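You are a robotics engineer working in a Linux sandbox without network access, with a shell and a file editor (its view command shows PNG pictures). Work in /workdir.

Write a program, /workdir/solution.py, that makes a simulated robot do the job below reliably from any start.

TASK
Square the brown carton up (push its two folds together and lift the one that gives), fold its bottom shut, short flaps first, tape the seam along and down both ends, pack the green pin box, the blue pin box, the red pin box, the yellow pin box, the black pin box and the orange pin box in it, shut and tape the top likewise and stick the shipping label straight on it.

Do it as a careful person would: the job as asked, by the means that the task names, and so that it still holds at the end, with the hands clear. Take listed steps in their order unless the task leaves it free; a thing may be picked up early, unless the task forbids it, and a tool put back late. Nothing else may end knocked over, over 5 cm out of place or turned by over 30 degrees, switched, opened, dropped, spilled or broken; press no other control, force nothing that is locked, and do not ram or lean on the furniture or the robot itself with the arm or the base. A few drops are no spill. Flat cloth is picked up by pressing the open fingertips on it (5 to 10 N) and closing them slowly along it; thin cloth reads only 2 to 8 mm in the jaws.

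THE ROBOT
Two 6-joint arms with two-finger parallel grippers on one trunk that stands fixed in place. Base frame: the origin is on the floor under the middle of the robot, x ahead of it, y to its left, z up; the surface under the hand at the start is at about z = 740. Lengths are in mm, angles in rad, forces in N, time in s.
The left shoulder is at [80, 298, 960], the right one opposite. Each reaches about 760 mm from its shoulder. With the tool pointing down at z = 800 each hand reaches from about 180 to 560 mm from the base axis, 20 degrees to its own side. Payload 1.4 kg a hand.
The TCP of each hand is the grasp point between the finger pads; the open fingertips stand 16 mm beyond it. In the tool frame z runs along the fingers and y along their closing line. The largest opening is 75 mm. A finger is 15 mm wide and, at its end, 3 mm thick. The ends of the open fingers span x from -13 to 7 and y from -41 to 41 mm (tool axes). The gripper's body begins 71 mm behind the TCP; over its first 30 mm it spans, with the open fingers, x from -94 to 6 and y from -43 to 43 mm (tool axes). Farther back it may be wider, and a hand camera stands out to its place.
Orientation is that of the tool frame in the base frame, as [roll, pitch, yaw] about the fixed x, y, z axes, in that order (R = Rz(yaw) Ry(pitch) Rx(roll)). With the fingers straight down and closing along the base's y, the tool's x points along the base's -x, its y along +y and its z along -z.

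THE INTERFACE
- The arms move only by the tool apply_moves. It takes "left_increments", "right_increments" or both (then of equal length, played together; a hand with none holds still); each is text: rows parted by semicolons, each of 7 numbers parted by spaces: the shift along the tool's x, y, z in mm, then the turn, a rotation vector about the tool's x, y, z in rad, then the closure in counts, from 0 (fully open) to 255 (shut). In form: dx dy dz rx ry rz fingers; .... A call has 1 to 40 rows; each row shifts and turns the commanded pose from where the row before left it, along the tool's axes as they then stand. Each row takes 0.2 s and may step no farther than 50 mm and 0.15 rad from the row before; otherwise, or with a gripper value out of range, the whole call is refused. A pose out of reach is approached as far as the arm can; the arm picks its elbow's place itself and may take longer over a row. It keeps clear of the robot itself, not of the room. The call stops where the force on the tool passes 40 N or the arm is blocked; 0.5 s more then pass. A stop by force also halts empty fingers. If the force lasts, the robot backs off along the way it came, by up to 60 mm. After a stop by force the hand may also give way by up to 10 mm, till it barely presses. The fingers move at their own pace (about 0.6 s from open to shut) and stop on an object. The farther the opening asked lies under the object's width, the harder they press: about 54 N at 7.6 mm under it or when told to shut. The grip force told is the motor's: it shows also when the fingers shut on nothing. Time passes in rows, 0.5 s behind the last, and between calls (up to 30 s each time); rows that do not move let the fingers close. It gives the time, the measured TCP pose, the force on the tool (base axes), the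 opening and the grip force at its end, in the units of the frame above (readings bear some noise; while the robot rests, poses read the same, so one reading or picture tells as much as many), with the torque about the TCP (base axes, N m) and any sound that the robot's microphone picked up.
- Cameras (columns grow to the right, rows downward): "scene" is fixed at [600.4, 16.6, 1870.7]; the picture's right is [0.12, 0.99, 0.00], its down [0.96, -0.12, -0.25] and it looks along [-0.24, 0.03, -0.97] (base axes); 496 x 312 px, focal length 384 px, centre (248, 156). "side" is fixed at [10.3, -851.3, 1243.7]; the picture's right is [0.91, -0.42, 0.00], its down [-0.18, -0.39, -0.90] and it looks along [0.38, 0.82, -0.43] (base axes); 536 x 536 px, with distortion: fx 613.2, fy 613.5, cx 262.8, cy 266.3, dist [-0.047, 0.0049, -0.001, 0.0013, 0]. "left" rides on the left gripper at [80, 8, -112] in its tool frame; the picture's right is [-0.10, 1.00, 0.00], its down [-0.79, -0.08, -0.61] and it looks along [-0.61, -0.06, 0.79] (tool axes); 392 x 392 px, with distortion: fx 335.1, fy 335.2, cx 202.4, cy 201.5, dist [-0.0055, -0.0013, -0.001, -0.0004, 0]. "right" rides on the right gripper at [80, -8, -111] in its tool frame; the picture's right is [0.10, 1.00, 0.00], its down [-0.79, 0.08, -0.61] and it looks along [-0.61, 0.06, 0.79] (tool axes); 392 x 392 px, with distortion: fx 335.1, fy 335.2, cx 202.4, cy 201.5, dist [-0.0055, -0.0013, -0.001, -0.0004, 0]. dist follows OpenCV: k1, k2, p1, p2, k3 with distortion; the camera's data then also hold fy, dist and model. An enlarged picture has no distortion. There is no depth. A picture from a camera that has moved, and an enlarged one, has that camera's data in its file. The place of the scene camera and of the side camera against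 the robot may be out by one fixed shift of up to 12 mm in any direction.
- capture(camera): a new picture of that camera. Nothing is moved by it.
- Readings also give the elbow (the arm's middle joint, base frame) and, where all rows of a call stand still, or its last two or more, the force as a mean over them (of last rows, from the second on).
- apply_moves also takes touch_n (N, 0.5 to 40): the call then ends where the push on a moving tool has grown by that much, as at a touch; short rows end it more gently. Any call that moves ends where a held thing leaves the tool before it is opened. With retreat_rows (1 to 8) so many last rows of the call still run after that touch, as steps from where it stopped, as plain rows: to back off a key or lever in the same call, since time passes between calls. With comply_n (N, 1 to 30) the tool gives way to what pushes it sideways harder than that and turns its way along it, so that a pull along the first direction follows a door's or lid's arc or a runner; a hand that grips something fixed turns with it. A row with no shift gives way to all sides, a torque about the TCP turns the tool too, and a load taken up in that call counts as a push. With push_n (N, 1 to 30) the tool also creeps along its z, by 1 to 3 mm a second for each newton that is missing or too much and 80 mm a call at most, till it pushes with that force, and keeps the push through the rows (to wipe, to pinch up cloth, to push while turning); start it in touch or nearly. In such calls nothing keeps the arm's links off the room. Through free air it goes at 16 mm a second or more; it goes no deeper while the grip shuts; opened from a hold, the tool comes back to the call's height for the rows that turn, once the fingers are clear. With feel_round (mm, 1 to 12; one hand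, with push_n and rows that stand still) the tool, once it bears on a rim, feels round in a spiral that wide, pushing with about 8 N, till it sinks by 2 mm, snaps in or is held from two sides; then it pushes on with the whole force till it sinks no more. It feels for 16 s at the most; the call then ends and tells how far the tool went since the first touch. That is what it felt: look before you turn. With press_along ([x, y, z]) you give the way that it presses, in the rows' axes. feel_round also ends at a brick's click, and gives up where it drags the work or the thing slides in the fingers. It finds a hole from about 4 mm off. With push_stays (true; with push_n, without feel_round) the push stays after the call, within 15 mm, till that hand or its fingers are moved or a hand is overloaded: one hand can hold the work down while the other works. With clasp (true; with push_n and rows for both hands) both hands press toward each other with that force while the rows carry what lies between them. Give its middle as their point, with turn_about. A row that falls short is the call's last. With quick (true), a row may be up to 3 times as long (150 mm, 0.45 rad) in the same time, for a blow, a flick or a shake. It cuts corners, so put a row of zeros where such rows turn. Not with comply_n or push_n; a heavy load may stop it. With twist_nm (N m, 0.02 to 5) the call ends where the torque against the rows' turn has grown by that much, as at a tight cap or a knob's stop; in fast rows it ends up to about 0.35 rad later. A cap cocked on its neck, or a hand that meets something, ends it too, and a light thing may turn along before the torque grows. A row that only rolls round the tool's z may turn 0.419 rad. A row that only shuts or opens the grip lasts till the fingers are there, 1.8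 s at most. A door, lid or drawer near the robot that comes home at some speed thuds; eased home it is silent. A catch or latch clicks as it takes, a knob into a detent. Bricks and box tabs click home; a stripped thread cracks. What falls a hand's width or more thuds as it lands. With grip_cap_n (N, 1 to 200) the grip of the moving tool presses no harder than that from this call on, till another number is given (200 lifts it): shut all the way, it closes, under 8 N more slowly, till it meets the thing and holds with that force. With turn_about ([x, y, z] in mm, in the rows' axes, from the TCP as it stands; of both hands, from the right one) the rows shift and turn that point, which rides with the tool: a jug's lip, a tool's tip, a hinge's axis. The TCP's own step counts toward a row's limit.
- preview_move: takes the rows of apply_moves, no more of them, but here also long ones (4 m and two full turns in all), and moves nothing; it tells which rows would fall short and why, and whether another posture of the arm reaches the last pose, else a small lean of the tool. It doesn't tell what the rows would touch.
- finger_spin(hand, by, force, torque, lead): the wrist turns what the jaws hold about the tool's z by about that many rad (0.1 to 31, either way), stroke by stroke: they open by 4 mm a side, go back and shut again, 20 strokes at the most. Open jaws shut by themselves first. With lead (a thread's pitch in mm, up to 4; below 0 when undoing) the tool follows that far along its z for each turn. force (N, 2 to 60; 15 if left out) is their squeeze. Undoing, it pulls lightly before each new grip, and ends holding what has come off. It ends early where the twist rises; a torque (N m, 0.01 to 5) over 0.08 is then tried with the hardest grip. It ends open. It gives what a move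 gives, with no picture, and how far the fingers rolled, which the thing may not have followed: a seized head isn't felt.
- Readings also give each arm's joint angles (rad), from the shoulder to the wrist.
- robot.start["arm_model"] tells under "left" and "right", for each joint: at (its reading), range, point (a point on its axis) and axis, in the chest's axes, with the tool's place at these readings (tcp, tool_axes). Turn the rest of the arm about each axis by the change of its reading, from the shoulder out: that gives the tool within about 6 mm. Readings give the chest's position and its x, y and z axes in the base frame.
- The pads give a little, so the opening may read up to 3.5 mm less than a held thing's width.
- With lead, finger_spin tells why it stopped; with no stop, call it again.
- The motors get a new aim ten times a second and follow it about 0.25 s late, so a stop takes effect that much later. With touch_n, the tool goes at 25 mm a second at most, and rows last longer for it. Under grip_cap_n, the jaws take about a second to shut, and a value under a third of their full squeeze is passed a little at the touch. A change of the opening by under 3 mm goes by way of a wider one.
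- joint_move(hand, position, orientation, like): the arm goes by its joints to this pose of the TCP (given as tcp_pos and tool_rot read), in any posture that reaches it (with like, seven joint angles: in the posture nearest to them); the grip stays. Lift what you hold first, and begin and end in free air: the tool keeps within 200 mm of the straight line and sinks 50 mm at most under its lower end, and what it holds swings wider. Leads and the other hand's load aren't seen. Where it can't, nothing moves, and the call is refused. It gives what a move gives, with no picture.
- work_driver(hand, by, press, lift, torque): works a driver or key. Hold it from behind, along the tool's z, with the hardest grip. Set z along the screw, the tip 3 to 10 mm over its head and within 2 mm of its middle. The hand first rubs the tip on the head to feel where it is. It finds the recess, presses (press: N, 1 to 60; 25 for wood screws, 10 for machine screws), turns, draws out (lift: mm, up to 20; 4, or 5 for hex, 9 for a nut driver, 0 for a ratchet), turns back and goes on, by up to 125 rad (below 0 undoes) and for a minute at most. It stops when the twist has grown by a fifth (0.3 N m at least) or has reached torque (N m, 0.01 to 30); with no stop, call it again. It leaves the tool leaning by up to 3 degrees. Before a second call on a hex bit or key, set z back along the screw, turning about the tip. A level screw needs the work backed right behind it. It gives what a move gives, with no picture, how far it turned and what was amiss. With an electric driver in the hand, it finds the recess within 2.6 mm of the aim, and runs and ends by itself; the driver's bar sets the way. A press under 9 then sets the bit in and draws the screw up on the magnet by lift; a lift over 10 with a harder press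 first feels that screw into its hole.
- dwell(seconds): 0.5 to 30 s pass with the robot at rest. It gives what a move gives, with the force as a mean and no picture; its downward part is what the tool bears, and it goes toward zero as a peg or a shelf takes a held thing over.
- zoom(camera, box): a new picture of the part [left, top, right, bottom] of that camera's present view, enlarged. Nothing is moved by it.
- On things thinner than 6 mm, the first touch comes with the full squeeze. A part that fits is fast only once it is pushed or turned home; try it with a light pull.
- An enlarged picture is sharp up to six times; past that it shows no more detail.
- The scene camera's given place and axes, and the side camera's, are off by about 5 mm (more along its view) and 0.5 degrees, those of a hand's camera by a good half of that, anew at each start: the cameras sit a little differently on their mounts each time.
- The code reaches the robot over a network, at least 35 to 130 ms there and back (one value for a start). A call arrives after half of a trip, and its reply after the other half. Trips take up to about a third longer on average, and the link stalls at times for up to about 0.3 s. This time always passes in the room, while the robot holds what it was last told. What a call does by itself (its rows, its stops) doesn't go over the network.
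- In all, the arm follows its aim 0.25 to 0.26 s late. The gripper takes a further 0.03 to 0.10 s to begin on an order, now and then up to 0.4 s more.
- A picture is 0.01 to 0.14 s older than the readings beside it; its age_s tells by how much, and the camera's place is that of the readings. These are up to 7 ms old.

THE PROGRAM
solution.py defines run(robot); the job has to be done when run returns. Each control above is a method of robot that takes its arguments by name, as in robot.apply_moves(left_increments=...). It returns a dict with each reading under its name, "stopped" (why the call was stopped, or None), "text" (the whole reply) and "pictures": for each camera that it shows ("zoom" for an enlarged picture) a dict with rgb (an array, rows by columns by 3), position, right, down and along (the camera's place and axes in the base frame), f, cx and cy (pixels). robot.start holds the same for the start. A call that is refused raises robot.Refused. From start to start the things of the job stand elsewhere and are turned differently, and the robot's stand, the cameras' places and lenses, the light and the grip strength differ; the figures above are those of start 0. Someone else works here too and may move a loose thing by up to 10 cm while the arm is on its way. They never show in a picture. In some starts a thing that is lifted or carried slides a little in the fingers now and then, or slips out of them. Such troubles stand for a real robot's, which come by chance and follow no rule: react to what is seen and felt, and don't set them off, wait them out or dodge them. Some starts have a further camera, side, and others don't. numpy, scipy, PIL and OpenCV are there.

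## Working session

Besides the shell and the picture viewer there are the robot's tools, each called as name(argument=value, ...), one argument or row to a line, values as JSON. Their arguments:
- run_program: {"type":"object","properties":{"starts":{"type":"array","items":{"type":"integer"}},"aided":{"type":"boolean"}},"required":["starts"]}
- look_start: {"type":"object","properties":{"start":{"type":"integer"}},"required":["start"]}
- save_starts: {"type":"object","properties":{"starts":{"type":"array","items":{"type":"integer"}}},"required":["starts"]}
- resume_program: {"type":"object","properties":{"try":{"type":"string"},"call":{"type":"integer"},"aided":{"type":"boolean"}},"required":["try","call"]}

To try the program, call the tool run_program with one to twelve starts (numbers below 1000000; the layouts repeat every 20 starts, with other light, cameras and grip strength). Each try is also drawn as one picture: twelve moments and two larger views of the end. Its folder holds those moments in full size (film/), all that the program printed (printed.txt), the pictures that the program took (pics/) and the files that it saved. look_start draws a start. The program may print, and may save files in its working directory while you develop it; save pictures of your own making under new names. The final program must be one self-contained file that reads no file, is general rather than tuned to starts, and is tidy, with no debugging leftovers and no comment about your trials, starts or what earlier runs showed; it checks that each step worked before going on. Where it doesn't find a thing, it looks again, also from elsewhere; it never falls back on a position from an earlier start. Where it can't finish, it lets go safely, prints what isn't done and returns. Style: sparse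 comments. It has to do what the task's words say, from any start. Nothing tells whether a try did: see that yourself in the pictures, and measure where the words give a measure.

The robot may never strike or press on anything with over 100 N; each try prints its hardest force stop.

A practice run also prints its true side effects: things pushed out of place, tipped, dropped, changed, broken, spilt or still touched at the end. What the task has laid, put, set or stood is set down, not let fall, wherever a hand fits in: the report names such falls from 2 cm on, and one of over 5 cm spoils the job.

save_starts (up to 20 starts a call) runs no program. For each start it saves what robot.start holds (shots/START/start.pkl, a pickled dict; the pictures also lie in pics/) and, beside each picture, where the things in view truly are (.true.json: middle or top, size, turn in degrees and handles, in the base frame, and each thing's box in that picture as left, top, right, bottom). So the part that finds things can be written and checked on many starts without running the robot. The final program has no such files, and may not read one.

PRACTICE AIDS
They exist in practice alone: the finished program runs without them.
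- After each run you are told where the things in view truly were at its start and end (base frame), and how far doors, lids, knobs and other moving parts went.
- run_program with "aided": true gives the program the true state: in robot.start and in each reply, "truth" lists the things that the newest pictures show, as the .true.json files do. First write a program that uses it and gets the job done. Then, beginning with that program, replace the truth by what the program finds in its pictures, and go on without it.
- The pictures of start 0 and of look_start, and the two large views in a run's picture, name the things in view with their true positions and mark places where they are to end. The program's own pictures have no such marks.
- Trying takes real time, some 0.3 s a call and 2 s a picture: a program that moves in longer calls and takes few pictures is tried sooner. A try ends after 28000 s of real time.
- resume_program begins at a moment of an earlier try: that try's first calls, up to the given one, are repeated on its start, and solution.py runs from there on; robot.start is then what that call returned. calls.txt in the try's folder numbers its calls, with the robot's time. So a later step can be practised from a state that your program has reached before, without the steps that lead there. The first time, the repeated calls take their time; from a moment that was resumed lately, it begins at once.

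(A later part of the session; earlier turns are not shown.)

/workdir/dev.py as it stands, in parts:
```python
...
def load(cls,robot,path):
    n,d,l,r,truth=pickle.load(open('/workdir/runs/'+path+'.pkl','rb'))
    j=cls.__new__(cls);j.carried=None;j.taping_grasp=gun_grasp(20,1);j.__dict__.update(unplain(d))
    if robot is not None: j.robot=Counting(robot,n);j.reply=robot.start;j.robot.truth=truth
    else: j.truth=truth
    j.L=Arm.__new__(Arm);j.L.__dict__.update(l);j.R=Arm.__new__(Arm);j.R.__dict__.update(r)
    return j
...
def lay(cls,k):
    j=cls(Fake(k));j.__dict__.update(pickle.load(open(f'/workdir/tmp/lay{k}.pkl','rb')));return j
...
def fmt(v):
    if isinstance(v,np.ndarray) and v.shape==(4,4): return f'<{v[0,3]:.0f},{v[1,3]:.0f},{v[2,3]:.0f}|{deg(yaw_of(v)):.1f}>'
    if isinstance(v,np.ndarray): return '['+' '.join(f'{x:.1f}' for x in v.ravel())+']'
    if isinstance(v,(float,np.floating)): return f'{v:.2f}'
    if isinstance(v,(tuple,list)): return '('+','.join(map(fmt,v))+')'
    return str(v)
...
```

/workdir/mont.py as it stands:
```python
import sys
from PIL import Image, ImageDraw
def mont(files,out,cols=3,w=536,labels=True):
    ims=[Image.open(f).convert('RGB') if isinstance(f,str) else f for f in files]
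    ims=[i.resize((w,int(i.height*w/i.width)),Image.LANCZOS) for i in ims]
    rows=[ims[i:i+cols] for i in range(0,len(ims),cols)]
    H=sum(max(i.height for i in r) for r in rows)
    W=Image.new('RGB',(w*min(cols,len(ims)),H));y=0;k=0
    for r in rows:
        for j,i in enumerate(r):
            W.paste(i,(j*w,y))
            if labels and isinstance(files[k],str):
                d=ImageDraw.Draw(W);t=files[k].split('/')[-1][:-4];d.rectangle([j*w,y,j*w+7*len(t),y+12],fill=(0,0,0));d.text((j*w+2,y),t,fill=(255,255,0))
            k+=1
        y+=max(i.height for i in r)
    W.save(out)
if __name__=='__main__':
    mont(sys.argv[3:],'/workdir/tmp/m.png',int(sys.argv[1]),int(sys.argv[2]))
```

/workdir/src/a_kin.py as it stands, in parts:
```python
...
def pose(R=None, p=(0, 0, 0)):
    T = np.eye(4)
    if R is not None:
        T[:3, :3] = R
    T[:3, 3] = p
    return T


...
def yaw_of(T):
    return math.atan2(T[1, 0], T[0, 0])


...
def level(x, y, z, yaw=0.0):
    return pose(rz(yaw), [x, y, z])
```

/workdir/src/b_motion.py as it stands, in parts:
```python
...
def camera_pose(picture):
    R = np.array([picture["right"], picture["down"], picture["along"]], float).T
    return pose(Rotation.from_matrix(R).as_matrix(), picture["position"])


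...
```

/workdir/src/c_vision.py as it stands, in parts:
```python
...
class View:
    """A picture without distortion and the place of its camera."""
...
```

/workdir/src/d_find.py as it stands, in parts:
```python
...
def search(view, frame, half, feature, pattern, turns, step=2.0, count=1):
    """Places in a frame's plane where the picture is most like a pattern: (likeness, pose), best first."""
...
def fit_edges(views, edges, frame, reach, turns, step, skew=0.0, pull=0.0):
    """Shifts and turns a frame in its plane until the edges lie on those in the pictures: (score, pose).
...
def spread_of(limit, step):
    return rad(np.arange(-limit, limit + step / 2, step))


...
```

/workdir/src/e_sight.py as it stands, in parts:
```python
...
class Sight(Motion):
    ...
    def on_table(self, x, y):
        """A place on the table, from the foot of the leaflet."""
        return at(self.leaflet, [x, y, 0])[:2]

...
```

```bash
cd /workdir; cat src/e_sight.py src/f_gun.py src/j_label.py; cat dev.py
```

```text
GUN_BALLS = np.array([[-285, 33, 0, 18], [-255, 33, 0, 18], [-225, 33, 0, 18], [-195, 33, 0, 18], [-106, 58, 0, 56],
                      [-60, 20, 0, 30], [-150, 45, 0, 30], [-25, 10, 0, 26], [0, 0, 0, 22]], float)


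GUN_PLAN = np.array([[a, 33, -5, 12] for a in range(-285, -150, 20)] + [[-106, 58, -15, 55], [-150, 45, -15, 15], [-60, 15, -15, 20],
                     [-25, 15, -15, 20], [0, 0, -15, 13]], float)


def gun_blocks(gun):
    return [block(gun, -297, -160, 21, 45, -29, 16), block(gun, -165, -50, 4, 114, -29, 29),
            block(gun, -60, 13, -13, 40, -29, 29)]


def flat_blocks(flat):
    return [block(flat, -128, 128, -272, 112, 0, 12)]


class Sight(Motion):
    def __init__(self, robot):
        super().__init__(robot)
        picture = robot.start["pictures"]["scene"]
        self.scene = View(picture, camera_pose(picture))
        self.leaflet = self.gun = self.gun_home = self.label = self.carton = self.carried = None
        self.boxes, self.packed = {}, []

    def hand_view(self, arm, box=(0, 0, 392, 392)):
        picture = self.robot.zoom(camera=arm.name, box=[int(v) for v in box])["pictures"]["zoom"]
        view = View(picture, arm.now @ arm.mount, arm)
        half = arm.gap / 2
        for s in (-1, 1):
            finger = [[9, s * (half - 1), 19], [9, s * (half + 5), 19], [9, s * (half + 14), -20],
                      [9, s * (half + 50), -75], [9, s * (half - 2), -75], [-16, s * (half - 2), 19],
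                      [-55, s * (half - 2), -55], [-16, s * (half + 5), 19]]
            outline = cv2.convexHull(view.pixels(at(arm.now, finger)).astype(np.int32))
            cv2.fillConvexPoly(view.free, outline, 0)
        view.free[max(0, int(view.centre[1] + 0.42 * view.f)):] = 0
        view.hide(self.other(arm).balls()[4:])
        return view

    def scene_view(self, middle, reach):
        """Enlarges the scene camera's picture round a point."""
        corners = self.scene.pixels([middle + reach * rz(a)[:, 0] for a in rad(np.arange(0, 360, 45))])
        size = self.scene.rgb.shape[1::-1]
        low, high = np.clip(corners.min(0), 0, np.subtract(size, 40)), np.clip(corners.max(0) + 1, 40, size)
        picture = self.robot.zoom(camera="scene", box=[int(v) for v in (*low, *high)])["pictures"]["zoom"]
        view = View(picture, self.scene.T)
        for arm in (self.L, self.R):
            view.hide(arm.balls())
        return view

    def view_from(self, arm, target, distance, near=None):
        """Takes a picture of a place from as steeply above it as the arm can, without straying far from near."""
        near = arm.ik(arm.aim if near is None else near)
        bearing = math.atan2(target[1] + 300 * arm.side, target[0] - 60)

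        def posed(option):
            tilt, swing, roll = rad(option)
            frame = pose(rz(bearing + swing) @ ry(-tilt) @ rz(roll) @ axes(-Z, Y), target)
            return frame @ pose(None, -distance * Z) @ pose(rx(-0.22)) @ inv(arm.mount)

        def worth(option, floor):
            T = posed(option)
            cost = option[0] / 60 + 0.15 * abs(arm.ik(T) - near).max()
            return min(0.7, self.ease(arm, [T], (), (floor + cost) / 3)) * 3 - cost

        option, _ = best_of(itertools.product((10, 25, 40, 55), (0, -35, 35), (0, -45, 45, -90, 90)), worth)
        arm.fingers = 0
        self.travel({arm: posed(option)})
        return self.hand_view(arm)

    def calibrate(self):
        """Looks over the table with all three cameras, and fits the robot's model to the pictures."""
        L, R = self.L, self.R
        self.park(L, R)
        views = [self.scene_view(vec(*middle), reach) for middle, reach in
                 (((430, 310, 760), 290), ((590, 0, 860), 270), ((370, -60, 750), 300), ((400, -430, 780), 270))]
        for left, right in zip(TOUR["left"], TOUR["right"]):
            self.travel({L: np.array(left), R: np.array(right)})
            views += [self.hand_view(L), self.hand_view(R)]
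            if right[0] > 1:
                views.insert(4, self.scene_view(vec(400, -480, 780), 300))
        bundle = Bundle(views, (L, R))
        if len(bundle.points) < 30:
            raise Failed("the cameras' pictures could not be matched")
        for arm, x in ((L, bundle.x), (R, bundle.x[15:])):
            arm.offset, arm.shift, arm.last = x[:6], bundle.shift(arm.side)[0], None
            arm.mount = arm.nominal_mount @ pose(rot(x[6:9]), x[9:12])
        for view in views + [self.scene]:
            view.T = bundle.camera(view)[0]
        self.survey(views, bundle.points)

    def survey(self, views, points):
        left = [view for view in views if view.side < 0]
        self.leaflet = find_leaflet(points, views[1:2])
        self.blocks["leaflet"] = [block(self.leaflet @ pose(ry(LEAFLET_LEAN)), -2, 70, -214, 214, 0, 310),
                                  block(self.leaflet, 0, 136, -214, 214, 0, 60)]
        self.blocks["wall"] = [block(self.leaflet, 130, 300, -1000, 1000, -100, 1000)]
        for view in views[:1] + left:
            if len(self.boxes) < len(COLOURS):
                for name, (_, box) in find_boxes(view, self.on_table(-130, 350), (260, 260)).items():
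                    self.set_box(name, self.boxes.get(name, box))
        self.set_gun(self.seek("tape gun", find_gun, self.on_table(-130, -350), (230, 200), views[4:2:-1]))
        self.set_label(self.seek("label", find_label, self.on_table(-150, -520), (230, 180), views[4:2:-1]))
        self.carton = find_flat(views[2:3], level(*self.on_table(-190, 40), TABLE), 130)[1]
        self.blocks["carton"] = flat_blocks(self.carton)

    def seek(self, name, find, middle, half, views):
        """Looks for a thing on the right in these views, then with the right hand from above."""
        places = ([*(middle[:2] + shift), TABLE + 50] for shift in ((0, 0), (-90, -50), (90, -50), (0, 90)))
        for view in itertools.chain(views, (self.view_from(self.R, vec(*place), 340) for place in places)):
            found = find(view, middle, half)
            if found is not None:
                return found
        raise Failed(f"the {name} was not found")

    def on_table(self, x, y):
        """A place on the table, from the foot of the leaflet."""
        return at(self.leaflet, [x, y, 0])[:2]

    def set_box(self, name, box):
        self.boxes[name], self.blocks[name] = box, [block(box, -37.5, 37.5, -22, 22, -30, 0)]

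    def set_gun(self, gun):
        self.gun, self.blocks["gun"] = gun, gun_blocks(gun)

    def set_label(self, label):
        self.label = label
        self.blocks["feeder"] = [block(label, -60, 60, -34, 86, -75, 0)]
        self.blocks["label"] = [block(label, -38, 38, -57, 57, -75, 1)]


GUN_WEIGHT, GUN_MIDDLE, HANDLE_WIDTH = 4.8, vec(-125, 45, 0), 21.5


def gun_grasp(tilt, way, back=0.0):
    """The tool in the gun's frame; way is +1 with the camera toward the nose, -1 toward the handle's end."""
    return pose(axes(ry(-rad(tilt)) @ -Z, way * X), [-188 + 2 * way - back, 33.3, -2])


PLAIN_GRASPS = [gun_grasp(tilt, -1) for tilt in (25, 16, 35)]
SLIDING_GRASPS = [gun_grasp(tilt, -1, 18 - 1.3 * tilt) for tilt in (0, -8, -16)]


def outline(frame, x0, x1, y0, y1, z=15.0):
    """Points along the sides of an oblong, as balls."""
    corners = [(x0, y0), (x1, y0), (x1, y1), (x0, y1), (x0, y0)]
    points = np.vstack([np.linspace(a, b, 12) for a, b in zip(corners, corners[1:])])
    return placed(frame, np.c_[points, np.tile([z, 0], (len(points), 1))])


class Layout(Sight):
    """Chooses where on the table each step is done."""

    def inside_table(self, points):
        x, y, _ = at(inv(self.leaflet), points).T
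        return min(x.min() + 335, y.min() + 575, 510 - y.max())

    def from_boxes(self, balls):
        return outside(balls, [b for name in COLOURS for b in self.blocks.get(name, [])] + [MAST])

    def squaring_spot(self, slack=0.0):
        """Where the flat carton should lie, with room for the hands at its folds."""
        here = self.carton

        def worth(F, _):
            fold = np.vstack([outline(F, -128, 128, 60, 112), outline(F, -20, 60, 112, 135)])
            right = at(F, -286 * Y)
            lacks = [self.from_boxes(outline(F, -128, 128, -272, 112)) - 25, self.from_boxes(fold) - 42,
                     outside(outline(F, -128, 128, -272, 112, 5), self.blocks["leaflet"]) - 8,
                     F[0, 3] - 305, right[0] - np.interp(right[1], [-450, -300], [345, 305]), (440 - F[0, 3]) / 2,
                     self.inside_table(at(F, [[-40, -110, 0], [-40, 110, 0]])), (F[0, 3] - F[1, 3] - 275) / 3]
            far, turn = gap_between(F, here)
            return np.minimum(lacks, 0).sum() - 0.05 * far - 10 * turn - slack * (F is not here)

        return best_of([here] + [level(here[0, 3] + x, here[1, 3] + y, TABLE, yaw_of(here) * k) for k in (1, 0.5, 0)
                                 for x in range(-40, 101, 10) for y in range(-90, 21, 10)], worth)[0]

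    def plan_spots(self):
        """Where the carton is shut and taped (the gun must clear the mast), turned over, and packed."""
        foot = self.leaflet[0, 3]
        x = np.clip(380, foot - 230, foot - 134)
        y, yaw = (np.interp(x, [337, 355, 380, 420], a) for a in ([-160, -145, -110, -80], [29, 33, 39, 47]))
        self.work_spot = level(x, y, TABLE, rad(yaw))
        self.taping_grasp = gun_grasp(np.interp(x, [337, 380], [8, 20]), 1)
        self.standing_spot = level(np.clip(335, foot - 243, foot - 150), -40, TABLE)
        x = np.clip(330, foot - 220, foot - 150)
        self.middle_spot = level(x, -40, TABLE)
        across = math.sqrt(438 ** 2 - (x - 60) ** 2)
        self.packing_spot = level(x, 300 - across, TABLE, math.atan2(x - 60, across))

    def parking_spot(self, flat):
        """A place for the gun, out of the way and turned so that the hand can take it either way round."""
        things = self.things(("table", "gun")) + flat_blocks(flat)
        fold = [block(flat, -40, 70, -300, -270, 0, 200)]
        carton = [block(self.work_spot, -83, 83, -113, 113, 0, 200)]

        def worth(G, floor):
            balls = placed(G, GUN_PLAN)
            values = [(outside(balls, things) - 4) / 25, outside(balls, fold) / 25, outside(balls, carton) / 130,
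                      (self.inside_table(at(G, [GUN_MIDDLE])) - 10) / 60]
            bonus = 0.1 * np.minimum(values, 1.5).sum()
            for grasps in ([self.taping_grasp], PLAIN_GRASPS):
                if min(1, *values) + bonus > floor:
                    values.append(1.3 * self.grasp_for([G], grasps, floor / 1.3 - bonus)[1])
            return min(1, *values) + bonus

        options = [level(*self.on_table(x, y), TABLE + 29, rad(yaw)) @ pose(None, -GUN_MIDDLE)
                   for x in range(-320, 70, 20) for y in range(-560, -230, 20) for yaw in range(-135, 136, 10)]
        return best_of([G for G in options if self.R.margin(G @ self.taping_grasp) > 0.05], worth)[0]

    def handy_spot(self, G, shifts):
        """The place, these shifts from G, where the hand has most room over the gun's handle."""
        things = self.things(("table", "gun"))

        def worth(place, floor):
            cost = gap_between(G, place)[0] / 200
            room = (outside(placed(place, GUN_PLAN), things) + 2) / 15
            return min(0.8, room, self.grasp_for([place], PLAIN_GRASPS, floor + cost)[1]) - cost

        self.R.fingers = counts(50)
        return best_of([G @ pose(None, [a, b, 0]) for a in shifts for b in (0, -12, 12)], worth)[0]

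    def grasp_for(self, places, grasps, floor=-math.inf):
        return best_of(grasps, lambda H, best: self.ease(self.R, [shifted(G @ H, h * Z) for G in places for h in (0, 80)],
                                                         ("arm", "gun", "table"), max(best, floor)))


class Gun(Layout):
    def look_for_gun(self):
        middle = at(self.gun, [-140, 45, 0])
        self.park(self.R)
        self.set_gun(self.seek("tape gun", find_gun, middle, (230, 230), [self.scene_view(middle, 280)]))

    def grip_gun(self, grasps, bound_for=()):
        R = self.R
        looked_twice = False
        for _ in range(4):
            H, ease = self.grasp_for([self.gun, *bound_for], grasps)
            T, middle = self.gun @ H, at(self.gun, [-140, 45, 0])
            R.fingers = counts(50)
            self.travel({R: shifted(T, 80 * Z)})
            self.move({R: shifted(T, 50 * Z)})
            self.settle(R)
            view, before = self.scene_view(middle, 280), self.gun
            self.note("above", ease, gun_stays(view, before), view)
            if gun_stays(view, before) or looked_twice:
                break
            self.look_for_gun()
            looked_twice = gap_between(before, self.gun)[0] < 8
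        if self.gun_home is None:
            self.gun_home = self.gun
        need(not self.move({R: T}, step=15, touch_n=18), "the hand met something over the tape gun")
        self.settle(R, tries=2)
        self.grip(R, 0, grip_cap_n=200)
        need(self.holds(R, HANDLE_WIDTH), "the tape gun's handle was missed")
        return H

    def slide_gun(self):
        """Shifts the gun away from the robot, whose own body is in the hand's way."""
        R = self.R
        H = self.grip_gun(SLIDING_GRASPS)
        G = self.handy_spot(self.gun, (25, 35, 45, 55))
        R.push(2 * G[:3, 0])
        self.move({R: G @ H}, step=8, rest=2)
        R.push()
        self.let_go_gun(G, H)

    def take_gun(self, grasps, bound_for=()):
        R = self.R
        self.look_for_gun()
        R.fingers = counts(50)
        if grasps is PLAIN_GRASPS and self.grasp_for([self.gun], grasps)[1] < min(
                0.4, self.grasp_for([self.gun], SLIDING_GRASPS)[1]):
            self.slide_gun()
            self.look_for_gun()
        H = self.grasp = self.grip_gun(grasps, bound_for)
        R.held, R.loads["weight"] = placed(inv(H), GUN_BALLS), (GUN_WEIGHT * Z, at(inv(H), GUN_MIDDLE))
        del self.blocks["gun"]
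        self.move({R: shifted(self.gun @ H, 70 * Z)}, step=15)
        need(self.holds(R, HANDLE_WIDTH), "the tape gun slipped from the fingers")

    def lay_gun(self, G):
        R, T = self.R, G @ self.grasp
        self.travel({R: shifted(T, 70 * Z)})
        self.move({R: shifted(T, 25 * Z)})
        self.settle(R)
        self.move({R: T}, step=8)
        R.loads, R.held = {}, None
        self.let_go_gun(G, self.grasp)

    def let_go_gun(self, G, H):
        self.move({self.R: G @ H}, rest=2)
        self.set_gun(G)
        self.grip(self.R, 50)
        self.move({self.R: shifted(G @ H, 80 * Z)})

    def put_gun_down(self):
        """Lays the gun on its spot if it is still in the hand."""
        R = self.R
        for _ in range(3):
            if "gun" not in self.blocks and self.holds(R, HANDLE_WIDTH):
                succeeds(self.lay_gun, self.gun_spot)
        if "gun" not in self.blocks:
            self.set_gun(level(*at(R.now @ inv(self.grasp), GUN_MIDDLE)[:2], TABLE + 29) @ pose(None, -GUN_MIDDLE))
            super().withdraw(R)

    def withdraw(self, *arms):
        R = self.R
        if R in arms and "gun" not in self.blocks:
            R.push()
            self.rise(R, 50)
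            self.put_gun_down()
        super().withdraw(*arms)

    def move_gun(self, G):
        def step(_):
            self.take_gun(PLAIN_GRASPS, [G])
            self.lay_gun(G)
            self.look_for_gun()
            far, turn = gap_between(self.gun @ pose(None, GUN_MIDDLE), G @ pose(None, GUN_MIDDLE))
            self.note("gun", far, deg(turn))
            need(far < 20 and turn < 0.2, "the tape gun does not lie where it should")

        self.persist(step, 4)

    def park_gun(self):
        self.plan_spots()
        self.gun_spot = self.parking_spot(self.squaring_spot(6))
        self.move_gun(self.gun_spot)


LABEL_ACROSS, LAYING_PITCH = -34.0, 28
LABEL_BALLS = np.array([[x, 0, z, 22] for x in (-20, 20) for z in (45, 90)], float)


def label_hand(frame, y, z, pitch, swing):
    """The fingers one above the other, pitched down along the label's length and swung within its plane."""
    R = rx(-rad(pitch)) @ rz(rad(swing))
    return frame @ tip([0.7 * swing, y, z], R @ Y, -R @ X)


def peeling(label, pitch, swing):
    at_end = label_hand(label, -43, -4, pitch, swing)
    return [at_end @ pose(None, -back * Z) for back in (40, 22, 0)] + [
        label_hand(label, y, z, pitch, swing) for y, z in ((-38, 6), (-46, 20), (-52, 55), (-45, 115))]


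class Labelling(Packing):
    def look_for_label(self):
        middle = self.label[:3, 3]
        self.park(self.R)
        self.set_label(self.seek("label", find_label, middle, (160, 160), [self.scene_view(middle, 220)]))

    def label_pinch(self):
        """The pitch and swing with which the right hand best gets at the label, and how easily."""
        def worth(option, floor):
            cost = (option[0] - 45) / 50 + abs(option[1]) / 60
            return min(0.7, self.ease(self.R, peeling(self.label, *option), ("arm", "label", "feeder"), floor + cost)) - cost

        self.R.fingers = counts(30)
        return best_of(itertools.product((45, 52, 60), (0, 8, -8, 15, -15, 22)), worth)

    def take_label(self):
        """Pinches the end that juts out of the feeder and peels the label off."""
        R = self.R
        self.look_for_label()
        (pitch, swing), ease = self.label_pinch()
        self.note("clasp", pitch, swing, ease)
        poses = peeling(self.label, pitch, swing)
        self.travel({R: poses[0]})
        self.move({R: poses[1]})
        self.settle(R)
        self.move({R: poses[2]}, step=8)
        self.settle(R, tolerance=1.2)
        self.note("at end", R.where(self.label), R.force)
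        self.move({R: poses[3]}, step=4)
        self.grip(R, 0)
        self.note("pinched", R.where(self.label), R.force, R.gap)
        self.move({R: poses[4:]}, step=7)
        R.held = LABEL_BALLS
        return swing

    def on_label(self, top, v, z):
        return top @ tip([0, v, z], vec(0, -0.6, -1), Y)

    def dab(self, top, *places):
        """Presses the label on with the left fingertips; wiping would drag it."""
        L = self.L
        L.fingers = counts(40)
        if L.where(top)[2] > 20:
            self.travel({L: self.on_label(top, places[0], 50)})
            self.settle(L)
        for v in places:
            L.push()
            self.move({L: [self.on_label(top, y, z) for y, z in ((L.where(top)[1], 16), (v, 16), (v, 4))]}, step=12)
            L.push(-7 * Z)
            self.move({L: self.on_label(top, v, 2)}, rest=2)

    def lay_label(self, top, swing):
        """Lays the free end on first; the left fingers hold it down while the right ones let go."""
        R = self.R

        def right(*places):
            return [label_hand(top, y, z, LAYING_PITCH, swing) for y, z in places]

        self.travel({R: right((-20, 110))[0]})
        feeder = self.label[:3, 3]
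        need(find_label(self.scene_view(feeder, 220), feeder, (100, 100)) is None, "the label stayed on its feeder")
        self.move({R: right((-18, 80))})
        self.settle(R)
        self.move({R: right((-18, 58), (-28, 36), (-36, 18), (-40, 9))}, step=5, rest=2)
        R.held = None
        self.note("lying", R.where(top), R.force)
        self.dab(top, 42, 24, 8)
        self.note("pressed", self.L.where(top))
        self.grip(R, 10)
        self.move({R: right((-62, 10), (-90, 12), (-130, 60))}, step=6)
        self.move({R: right((-165, 115))})

    def label_on(self, top):
        score, label = fit_edges([self.scene_view(top[:3, 3], 160)], LABEL_EDGES, top, 30, spread_of(12, 1), 0.8)
        self.note("label", score, inv(top) @ label)
        return label if score > 0.42 else None

    def ready_label(self):
        self.persist(lambda _: (self.locate(UPRIGHT_SHUT), self.slide_to(self.middle_spot, 65)))
        self.look_for_label()
        parked, ease = self.gun, self.label_pinch()[1]
        self.set_gun(self.gun_home)
        in_the_way = self.label_pinch()[1] > ease + 0.15
        self.set_gun(parked)
        if in_the_way:
            self.return_gun()

    def stick_label(self):
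        def place():
            self.locate(UPRIGHT_SHUT)
            return self.carton @ pose(None, [LABEL_ACROSS, 0, HINGE_UPRIGHT + 3])

        def step(attempt):
            top = place()
            lying = self.label_on(top) if attempt else None
            if lying is None:
                self.lay_label(top, self.take_label())
                self.dab(top, -6, -20, -34, -48)
            else:
                self.dab(lying, *(np.linspace(42, -46, 6) + 2 * attempt))
            self.L.push()
            self.move({self.L: shifted(self.L.aim, 45 * Z)})
            self.note("wiped")

        self.persist(step, 4)
        del self.blocks["label"]
        top = place()
        lying = self.label_on(top)
        need(lying is not None and gap_between(top, lying)[1] < rad(6), "the label does not lie straight on the carton")

    def return_gun(self):
        if self.gun_home is not None and max(np.divide(gap_between(self.gun, self.gun_home), (42, 0.2))) > 1:
            self.move_gun(self.handy_spot(self.gun_home, (0, 10, 20, 30)))
# development harness: exec'd by the experiment solution.py
import glob as _g, pickle, time, os, sys, traceback
for _f in sorted(_g.glob('/workdir/src/*.py')): exec(compile(open(_f).read(),_f,'exec'))
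from PIL import Image
np.set_printoptions(precision=1,suppress=True,linewidth=200)
_log=open('log.txt','a') if '/runs/' in os.getcwd() else sys.stdout
def log(*a):
    print(*a,file=_log,flush=True)
class Counting:
    def __init__(s,robot,n=0):
        s.r=robot;s.n=n;s.start=robot.start;s.Refused=robot.Refused;s.t=robot.start.get('t',0);s.truth={};s.pics=0;s.note(robot.start)
    def note(s,r):
        s.last=r.get('truth') or []
        for t in s.last: s.truth[t['name']+(str([round(v/60) for v in t['centre']]) if t['name']=='pin box' else '')]=t
    def __getattr__(s,k):
        f=getattr(s.r,k)
        def g(**kw):
            s.n+=1
            r=f(**kw)
            s.t=r.get('t',s.t)
            if 'truth' in r: s.note(r)
            if r.get('stopped'): log('   STOP',s.n,r['stopped'][:70],r.get('left_force'),r.get('right_force'))
            h=[l for l in r['text'].split('\n') if l.startswith('heard') and set(l[7:].split(', '))!={'rip'}]
            if h: log('   SOUND',s.n,h)
            if 'short by' in r.get('text',''): log('   TEXT',s.n,[l for l in r['text'].split('\n') if 'short by' in l][0][:200])
            return r
        return g
def plain(v):
    if isinstance(v,View): return ('VIEW',{**v.__dict__,'blurred':{},'flutes':None})
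    if isinstance(v,list): return [plain(x) for x in v]
    if isinstance(v,dict): return {k:plain(x) for k,x in v.items()}
    return v
def unplain(v):
    if isinstance(v,tuple) and len(v)==2 and isinstance(v[0],str) and v[0]=='VIEW':
        o=View.__new__(View);o.__dict__.update(v[1],blurred={},flutes=None);return o
    if isinstance(v,list): return [unplain(x) for x in v]
    if isinstance(v,dict): return {k:unplain(x) for k,x in v.items()}
    return v
def save(j,name):
    d=plain({k:v for k,v in j.__dict__.items() if k not in('robot','L','R','reply')})
    pickle.dump((j.robot.n,d,j.L.__dict__,j.R.__dict__,j.robot.truth),open(f'ck_{name}.pkl','wb'));log('CHECKPOINT',name,'call',j.robot.n,'t',j.robot.t)
def load(cls,robot,path):
    n,d,l,r,truth=pickle.load(open('/workdir/runs/'+path+'.pkl','rb'))
    j=cls.__new__(cls);j.carried=None;j.taping_grasp=gun_grasp(20,1);j.__dict__.update(unplain(d))
    if robot is not None: j.robot=Counting(robot,n);j.reply=robot.start;j.robot.truth=truth
    else: j.truth=truth
    j.L=Arm.__new__(Arm);j.L.__dict__.update(l);j.R=Arm.__new__(Arm);j.R.__dict__.update(r)
    return j
_k=[0]
def keep(rgb,name):
    _k[0]+=1;Image.fromarray(rgb).save(f's{_k[0]:02d}_{name}.png')
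def shot(j,name,centre,size=250,cam='side'):
    if cam not in j.cams: cam='scene'
    p=j.cams[cam];c=at(inv(camera_pose(p)),centre);u=p['f']*c[:2]/c[2]+[p['cx'],p['cy']];h=p['f']*size/c[2]
    H,W=p['shape'][:2];hx=h*W/H
    r=j.robot.zoom(camera=cam,box=[int(max(0,u[0]-hx)),int(max(0,u[1]-h)),int(min(W,u[0]+hx)),int(min(H,u[1]+h))])
    keep(r['pictures']['zoom']['rgb'],name+'_'+cam);return r.get('truth')
def cams_of(robot): return {c:{**{k:v for k,v in p.items() if k!='rgb'},'shape':p['rgb'].shape} for c,p in robot.start['pictures'].items()}
def state(j,tag='',arms=None):
    log(tag,'n',j.robot.n,*[f"| {a.name[0]} now {a.now[:3,3]} aim-now {a.aim[:3,3]-a.now[:3,3]} dr {deg(rotvec(a.aim[:3,:3]@a.now[:3,:3].T))} F {a.force} gap {a.gap}" for a in arms or (j.L,j.R)])
def brief(T):
    s=[]
    for t in T or []:
        n=t['name'].replace('brown carton','C')
        if 'now' in t and (abs(t['now'])<3 or abs(t['now']-90)<(2 if 'wall' in n else 4)): continue
        if 'now' in t: s.append(f"{''.join(w[0] for w in n.split()[1:])}={t['now']:.0f}" if 'wall' not in n else f"{n.split()[1]}W={t['now']:.0f}")
        elif n in('C','red tape gun'): s.append(f"{n[-3:]}{[int(v) for v in t['centre']]} yaw{t['yaw']:.0f} tilt{t['tilt']}")
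    return ' '.join(sorted(s))
def fresh(robot,cls):
    j=cls(Counting(robot));j.cams=cams_of(robot);return j
def tget(T,name):
    return next((t for t in T or [] if t['name']==name or t['name']=='brown carton '+name),None)
def mg(arm,Ts): return np.round([arm.margin(T) for T in Ts],2).tolist()
def look2(j,n,c,size=220):
    T=shot(j,n,vec(*c),size);T2=j.robot.capture(camera='scene').get('truth') or [];T=list({t['name']:t for t in (T or [])+T2}.values());log(n,brief(T));return T
class Fake:
    def __init__(s,k): s.start=pickle.load(open(f'/workdir/shots/{k}/start.pkl','rb'))
def lay(cls,k):
    j=cls(Fake(k));j.__dict__.update(pickle.load(open(f'/workdir/tmp/lay{k}.pkl','rb')));return j
def plot(j,extra=(),title='',sc=.3):
    im=np.full((int(800*sc),int(1400*sc),3),255,np.uint8)
    px=lambda P:np.int32(np.c_[(750-P[:,1])*sc*1.0-10,(820-P[:,0])*sc])
    def draw(b,c):
        T,h=b;P=at(T,np.array([[sx*h[0],sy*h[1],0] for sx,sy in((1,1),(1,-1),(-1,-1),(-1,1))]));cv2.polylines(im,[px(P)],True,c,1,cv2.LINE_AA)
    draw(block(j.leaflet,-345,135,-590,520,0,0),(180,150,100));draw(PLATFORM,(128,128,128))
    for n,bs in j.blocks.items():
        if n not in('table','wall'):
            for b in bs[n=='leaflet':]: draw(b,(0,0,0))
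    for bs,c in extra:
        for b in bs: draw(b,c)
    cv2.putText(im,title,(3,12),0,.4,(0,0,200),1,cv2.LINE_AA);return Image.fromarray(im)
def fmt(v):
    if isinstance(v,np.ndarray) and v.shape==(4,4): return f'<{v[0,3]:.0f},{v[1,3]:.0f},{v[2,3]:.0f}|{deg(yaw_of(v)):.1f}>'
    if isinstance(v,np.ndarray): return '['+' '.join(f'{x:.1f}' for x in v.ravel())+']'
    if isinstance(v,(float,np.floating)): return f'{v:.2f}'
    if isinstance(v,(tuple,list)): return '('+','.join(map(fmt,v))+')'
    return str(v)
def drawn(view,edges,C):
    im=view.rgb.copy()
    for x0,x1,y0,y1,z,*_ in edges:
        p=(view.pixels(at(C,[[x0,y0,z],[x1,y1,z]]))*8).astype(int)
        for a in p: cv2.circle(im,tuple(map(int,a)),16,(0,0,255),-1,cv2.LINE_AA,3)
    return im
def devcls(cls,pics=(),truths=(),quiet=(),cks=()):
    class Dev(cls):
        def note(s,tag,*a):
            extra=''
            if a and isinstance(a[-1],list) and isinstance(a[-2],View):
                pickle.dump((plain(a[-2]),a[-1],a[-3],s.carton,s.robot.last),open(f'v_{s.robot.n}.pkl','wb'))
                if tag in pics or '*' in pics: keep(drawn(a[-2],a[-1],a[-3]),tag)
                if tag=='locate' and max(a[1])<.3 and a[0]==0: keep(drawn(a[-2],a[-1],a[-3]),tag)
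                a=a[:-2]+('from',s.carton);extra=brief(s.robot.last)
            elif a and isinstance(a[-1],View):
                pickle.dump((plain(a[-1]),s.L.__dict__,s.R.__dict__,getattr(s,'grasp',None),s.boxes,s.robot.last),open(f'h_{tag}_{s.robot.n}.pkl','wb'));a=a[:-1]
            elif tag=='failed':
                T=shot(s,tag,vec(380,0,800),480);keep(s.robot.capture(camera='scene')['pictures']['scene']['rgb'],tag)
                extra=brief(T)+' '+' '.join(f"box{[int(v) for v in t['centre']]}t{t['tilt']}" for t in s.robot.last if t['name']=='pin box')
            elif tag in pics or ('*' in pics and tag not in quiet):
                c=s.focus if getattr(s,'focus',None) is not None else (at(s.carton,[0,0,110]),260)
                T=shot(s,tag,*c);extra=brief(T)
            elif tag in truths: extra=brief(s.robot.capture(camera='scene').get('truth'))
            elif tag=='flat': extra=brief([t for t in s.robot.last if 'now' not in t])
            if tag in cks: save(s,tag+str(s.robot.n))
            if tag not in quiet: log(f'{s.robot.t:.0f}s #{s.robot.n}',tag,*map(fmt,a),extra)
    return Dev
def stages(robot,cls,names,ck=None,**k):
    """runs stages; ck: 'NNN_start*/ck_x' of this start"""
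    D=devcls(cls,**k)
    j=load(D,robot,ck) if ck else fresh(robot,D)
    try:
        for n in names:
            n,*a=n if isinstance(n,tuple) else (n,)
            if callable(n): n(j,*a);n=n.__name__
            else: getattr(j,n)(*a)
            save(j,n+''.join(map(str,a)))
    except Failed as e: log('GAVE UP in',n,e);j.note('failed','end')
    except Exception: log(traceback.format_exc()[-900:])
    return j
```

```bash
cd /workdir; cat runs/059_start49/log.txt | cut -c1-250; ls runs/059_start49 runs/059_start49/pics | head -60; cat stub_all.py; grep -n "put\|failed\|gripped\|boxseen" runs/059_start42/log.txt | cut -c1-200
```

```text
GAVE UP in calibrate the label was not found
59s #42 failed end C[302, 130, 742] yaw-90 tilt0 gun[344, -235, 769] yaw-3 tilt0 box[315, 465, 755]t0 box[385, 287, 755]t0 box[436, 457, 755]t0 box[298, 385, 755]t0 box[250, 300, 755]t0 box[521, 387, 755]t0
runs/059_start49:
calls.txt
film
film.png
log.txt
pics
printed.txt
s01_failed_side.png
s02_failed.png
solution.py

runs/059_start49/pics:
000_left.json
000_left.png
000_right.json
000_right.png
000_scene.json
000_scene.png
000_side.json
000_side.png
005_zoom.json
005_zoom.png
006_zoom.json
006_zoom.png
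007_zoom.json
007_zoom.png
008_zoom.json
008_zoom.png
011_zoom.json
011_zoom.png
012_zoom.json
012_zoom.png
015_zoom.json
015_zoom.png
016_zoom.json
016_zoom.png
018_zoom.json
018_zoom.png
019_zoom.json
019_zoom.png
022_zoom.json
022_zoom.png
023_zoom.json
023_zoom.png
025_zoom.json
025_zoom.png
026_zoom.json
026_zoom.png
029_zoom.json
029_zoom.png
030_zoom.json
030_zoom.png
031_zoom.json
031_zoom.png
033_zoom.json
033_zoom.png
034_zoom.json
034_zoom.png
037_zoom.json
037_zoom.png
exec(open('/workdir/dev.py').read())
ALL=['calibrate','park_gun','clear_work_spot','square','stand_inverted','fold_bottom_shorts','seal_bottom','stand_upright','pack','seal_top','ready_label','stick_label','return_gun']
def run(robot):
    stages(robot,Labelling,ALL,pics=('ended','wiped'),truths=('carried','near90','gripped','put','far80'),quiet=('way',),cks=('shut',))
121:570s #323 boxseen 0.68 <-0,-1,0|0.2> 
122:576s #327 gripped green 43.50 C[401, 6, 790] yaw-52 tilt90 gun[174, -513, 769] yaw-5 tilt0 leftW=88
124:595s #340 boxseen 0.69 <1,0,0|0.5> 
125:600s #344 gripped green 43.50 C[401, 6, 790] yaw-52 tilt90 gun[174, -513, 769] yaw-5 tilt0 leftW=88
126:611s #350 put [-0.9 3.2 -1.7] [-1.1 -0.6 -1.9] C[401, 5, 790] yaw-52 tilt90 backW=92 rightW=88
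128:627s #360 boxseen 0.70 <0,1,0|0.4> 
129:633s #365 gripped blue 43.70 C[403, 7, 790] yaw-52 tilt90 gun[174, -513, 769] yaw-5 tilt0 leftW=88
130:645s #372 put [-0.5 4.2 -4.0] [0.3 -1.0 -0.9] C[403, 7, 790] yaw-52 tilt90 backW=92 rightW=88
132:659s #381 boxseen 0.71 <-1,0,0|0.1> 
133:664s #385 gripped red 43.50 C[404, 8, 790] yaw-51 tilt90 gun[174, -513, 769] yaw-5 tilt0 leftW=88
134:675s #390 put [1.4 3.4 -2.1] [0.5 -0.1 -0.6] C[404, 8, 790] yaw-51 tilt90 backW=92 rightW=88
136:692s #401 boxseen 0.68 <0,-0,0|0.4> 
137:698s #406 gripped yellow 43.50 C[404, 8, 790] yaw-51 tilt90 gun[174, -513, 769] yaw-5 tilt0 leftW=88
138:709s #412 put [0.8 7.7 -5.6] [0.6 0.2 -0.3] C[404, 8, 790] yaw-51 tilt90 backW=92 leftW=88 rightW=88
140:726s #423 boxseen 0.72 <-0,1,0|0.2> 
141:732s #428 gripped black 43.40 C[404, 8, 790] yaw-51 tilt90 gun[174, -513, 769] yaw-5 tilt0 leftW=88
142:745s #436 put [-0.3 -19.4 1.8] [-2.2 2.3 4.4] C[404, 8, 790] yaw-51 tilt90 backW=92 rightW=88
143:749s #439 failed the pin box does not go into its place C[405, 8, 790] yaw-51 tilt90 backW=92 leftW=88 rightW=88 box[412, -81, 762]t0 box[354, -7, 762]t4 box[363, -115, 762]t0 box[307, -47, 762]t5
145:774s #457 boxseen 0.72 <-0,1,0|0.1> 
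146:780s #462 gripped black 43.50 C[405, 8, 790] yaw-51 tilt90 gun[174, -513, 769] yaw-5 tilt0 leftW=88
147:793s #469 put [1.0 -15.5 1.4] [0.6 -0.2 6.4] C[405, 8, 790] yaw-51 tilt90 backW=92 leftW=88
148:796s #472 failed the pin box does not go into its place C[405, 8, 790] yaw-51 tilt90 backW=92 leftW=88 rightW=88 box[412, -81, 762]t0 box[354, -7, 761]t4 box[366, -120, 762]t0 box[307, -47, 762]t5
150:820s #489 boxseen 0.73 <0,1,0|0.5> 
151:826s #494 gripped black 43.60 C[405, 8, 790] yaw-51 tilt90 gun[174, -513, 769] yaw-5 tilt0 leftW=88
152:839s #502 put [-1.3 -17.7 2.2] [-1.4 0.7 3.2] C[405, 8, 790] yaw-51 tilt90 backW=92 rightW=88
153:843s #505 failed the pin box does not go into its place C[405, 8, 790] yaw-51 tilt90 backW=92 leftW=88 rightW=88 box[412, -81, 762]t0 box[354, -7, 761]t4 box[366, -120, 762]t0 box[307, -47, 761]t5
155:866s #522 boxseen 0.73 <-0,1,0|0.1> 
156:872s #527 gripped black 43.50 C[405, 8, 790] yaw-51 tilt90 gun[174, -513, 769] yaw-5 tilt0 leftW=88
157:884s #534 put [1.0 -17.8 2.1] [-0.5 -0.1 4.4] C[405, 8, 790] yaw-51 tilt90 backW=92 leftW=88
158:888s #537 failed the pin box does not go into its place C[405, 8, 790] yaw-51 tilt90 backW=92 leftW=88 rightW=88 box[412, -81, 762]t0 box[355, -7, 761]t4 box[366, -120, 762]t0 box[307, -47, 761]t5
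160:912s #554 boxseen 0.73 <0,1,0|0.5> 
161:917s #559 gripped black 43.60 C[405, 8, 790] yaw-51 tilt90 gun[174, -513, 769] yaw-5 tilt0 leftW=88
162:929s #565 put [-1.4 -17.8 2.0] [-1.6 1.0 4.5] C[405, 8, 790] yaw-51 tilt90 backW=92 rightW=88
163:933s #568 failed the pin box does not go into its place C[405, 8, 790] yaw-51 tilt90 backW=92 leftW=88 rightW=88 box[412, -81, 762]t0 box[355, -7, 761]t4 box[366, -120, 762]t0 box[307, -47, 761]t5
165:956s #585 boxseen 0.72 <0,2,0|0.0> 
166:962s #590 gripped black 43.10 C[405, 8, 790] yaw-51 tilt90 gun[174, -513, 769] yaw-5 tilt0 leftW=88
167:974s #598 put [1.1 -13.2 0.3] [0.2 0.9 5.1] C[405, 8, 790] yaw-51 tilt90 backW=92 leftW=88
169:991s #607 boxseen 0.69 <1,-2,0|0.3> 
170:996s #612 gripped orange 44.00 C[404, 8, 790] yaw-51 tilt90 gun[174, -513, 769] yaw-5 tilt0 leftW=88
171:1006s #617 put [1.0 3.5 -4.8] [-1.1 1.8 -1.3] C[404, 8, 790] yaw-51 tilt90 backW=92 rightW=88
186:1088s #665 failed the near flap does not lie flat C[423, -103, 790] yaw-57 tilt90 btf=77 box[421, -192, 762]t0 box[371, -114, 761]t4 box[372, -226, 762]t0 box[319, -148, 761]t4 box[330, -164, 790]
```

```bash
cd /workdir; ls runs/059_start49/pics/*zoom.png | xargs -n1 basename | tr '\n' ' '; python3 mont.py 4 400 runs/059_start49/pics/008_zoom.png runs/059_start49/pics/031_zoom.png runs/059_start49/pics/037_zoom.png runs/059_start49/pics/039_zoom.png runs/059_start49/pics/04[0-3]_zoom.png runs/059_start49/s02_failed.png
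```

```text
005_zoom.png 006_zoom.png 007_zoom.png 008_zoom.png 011_zoom.png 012_zoom.png 015_zoom.png 016_zoom.png 018_zoom.png 019_zoom.png 022_zoom.png 023_zoom.png 025_zoom.png 026_zoom.png 029_zoom.png 030_zoom.png 031_zoom.png 033_zoom.png 034_zoom.png 037_zoom.png 038_zoom.png 041_zoom.png 043_zoom.png 045_zoom.png 048_zoom.png 049_zoom.png Traceback (most recent call last):
  File "/workdir/mont.py", line 18, in <module>
    mont(sys.argv[3:],'/workdir/tmp/m.png',int(sys.argv[1]),int(sys.argv[2]))
    ~~~~^^^^^^^^^^^^^^^^^^^^^^^^^^^^^^^^^^^^^^^^^^^^^^^^^^^^^^^^^^^^^^^^^^^^^
  File "/workdir/mont.py", line 4, in mont
    ims=[Image.open(f).convert('RGB') if isinstance(f,str) else f for f in files]
         ~~~~~~~~~~^^^
    fp = builtins.open(filename, "rb")
FileNotFoundError: [Errno 2] No such file or directory: 'runs/059_start49/pics/039_zoom.png'
```

View /workdir/tmp/m.png

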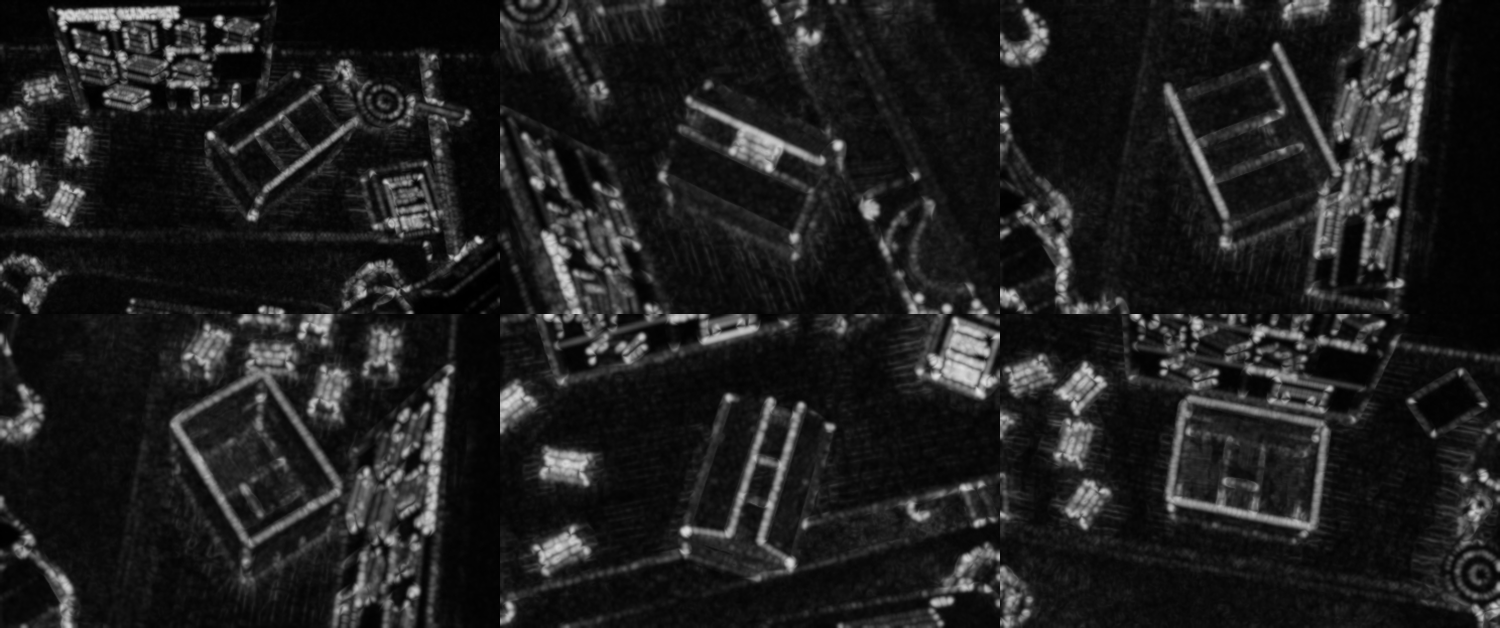

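```bash
cd /workdir; p=runs/059_start49/pics; rm tmp/m.png; python3 mont.py 4 400 $p/008_zoom.png $p/031_zoom.png $p/041_zoom.png $p/043_zoom.png $p/045_zoom.png $p/048_zoom.png $p/049_zoom.png runs/059_start49/s02_failed.png; tail -12 runs/059_start49/calls.txt | cut -c1-150
```

```text
31 44.5 s zoom
32 44.6 s zoom
33 52.8 s apply_moves
34 52.9 s zoom
35 54.9 s apply_moves
36 55.0 s zoom
37 57.1 s apply_moves
38 57.2 s zoom
39 59.0 s apply_moves
40 59.1 s zoom
41 59.5 s zoom
42 59.9 s capture
```

View /workdir/tmp/m.png

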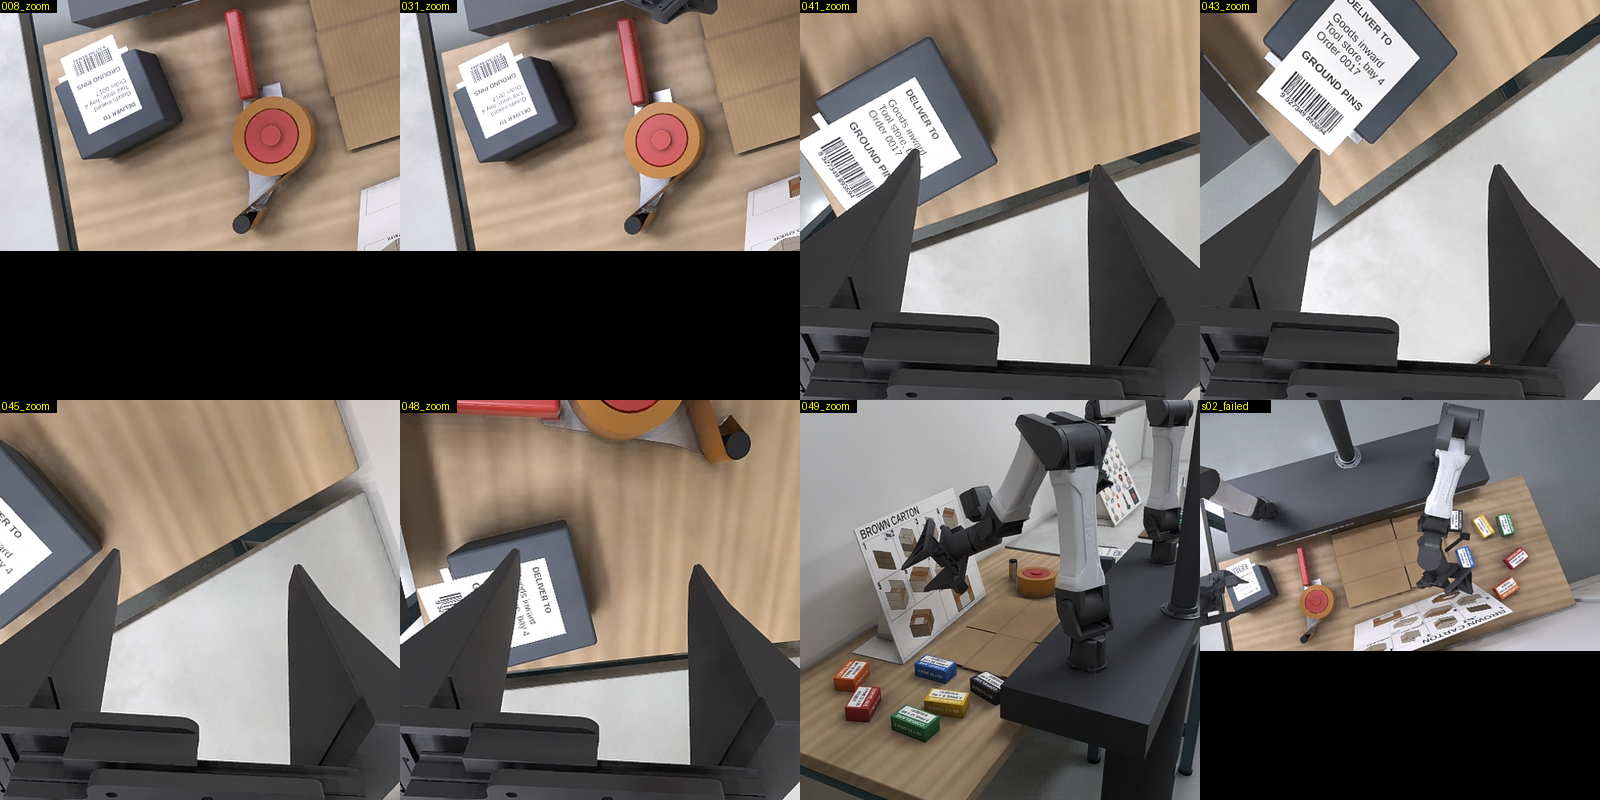

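```bash
cd /workdir; cat > tmp/t1.py <<'E'
exec(open('/workdir/dev.py').read())
import json
def lv(n,run='059_start49'):
    d=json.load(open(f'runs/{run}/pics/{n}_zoom.json'));d['rgb']=np.array(Image.open(f'runs/{run}/pics/{n}_zoom.png').convert('RGB'));return View(d,camera_pose(d))
j=lay(Labelling,9);print(j.leaflet[:3,3],deg(yaw_of(j.leaflet)),j.label[:3,3],deg(yaw_of(j.label)),j.on_table(-150,-520))
for n in ('008','031'):
    v=lv(n);m=j.on_table(-150,-520)
    for l,lab in search(v, level(*m[:2], TABLE + 75), (230,180), paleness, LABEL_PATTERN, rad(np.arange(-150, -30, 5)), step=3, count=2):
        print(n,l,fmt(lab),fmt(fit_edges([v], LABEL_EDGES, lab, 6, spread_of(5, 1), 0.7)))
for k in range(20):
    j=lay(Labelling,k);print(k,fmt(inv(j.leaflet)@j.label),fmt(inv(j.leaflet)@j.gun@pose(None,[-140,45,0])),fmt(j.leaflet))
E
python3 tmp/t1.py
```

```text
[471.6  79.2 740. ] 2.1037019918308397 [ 241.7 -425.8  815. ] -80.07045423334942 [ 340.7 -445.9]
008 0.9299020767211914 <251,-451,815|-80.0> (0.23,<252,-450,815|-80.6>)
008 0.7686715722084045 <386,-581,815|-90.0> (0.16,<391,-582,815|-90.1>)
031 0.92274010181427 <251,-451,815|-80.0> (0.23,<252,-450,815|-79.7>)
031 0.7534875273704529 <386,-581,815|-90.0> (0.16,<391,-582,815|-90.2>)
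0 <-288,-502,75|-87.4> <-147,-320,29|-7.1> <589,40,740|2.6>
1 <-181,-476,75|-81.7> <-128,-303,29|0.5> <583,5,740|-0.5>
2 <-73,-479,75|-111.0> <-126,-331,29|1.3> <475,-18,740|0.0>
3 <-174,-472,75|-89.7> <-139,-323,29|3.0> <545,29,740|0.0>
4 <-41,-493,75|-106.6> <-68,-337,29|-1.2> <471,-65,740|-2.7>
5 <-174,-469,75|-89.9> <-138,-320,29|3.1> <544,32,740|0.0>
6 <-177,-475,75|-68.8> <-123,-302,29|2.4> <487,-137,740|-0.6>
7 <-240,-483,75|-77.0> <-104,-313,29|6.7> <535,-89,740|0.0>
8 <-147,-488,75|-126.0> <-168,-340,29|4.0> <595,33,740|0.0>
9 <-248,-496,75|-82.2> <-142,-310,29|-5.0> <472,79,740|2.1>
10 <-132,-537,75|-89.0> <-91,-361,29|-12.0> <487,-98,740|-0.5>
11 <-162,-492,75|-102.0> <-18,-333,29|-0.6> <580,-44,740|0.0>
12 <-152,-527,75|-68.1> <-157,-309,29|3.8> <540,83,740|-1.6>
13 <-39,-498,75|-112.0> <-98,-329,29|-5.2> <520,82,740|0.0>
14 <-165,-458,75|-90.0> <-131,-318,29|1.3> <490,-37,740|0.0>
15 <-105,-525,75|-76.6> <-76,-364,29|3.3> <491,-120,740|-0.4>
16 <-69,-463,75|-119.0> <-130,-345,29|0.0> <580,4,740|0.0>
17 <-178,-468,75|-90.1> <-142,-319,29|2.0> <652,-32,740|0.1>
18 <-241,-484,75|-108.7> <-147,-312,29|8.1> <591,-88,740|2.0>
19 <-165,-485,75|-77.0> <-100,-309,29|-1.2> <580,66,740|0.0>
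```

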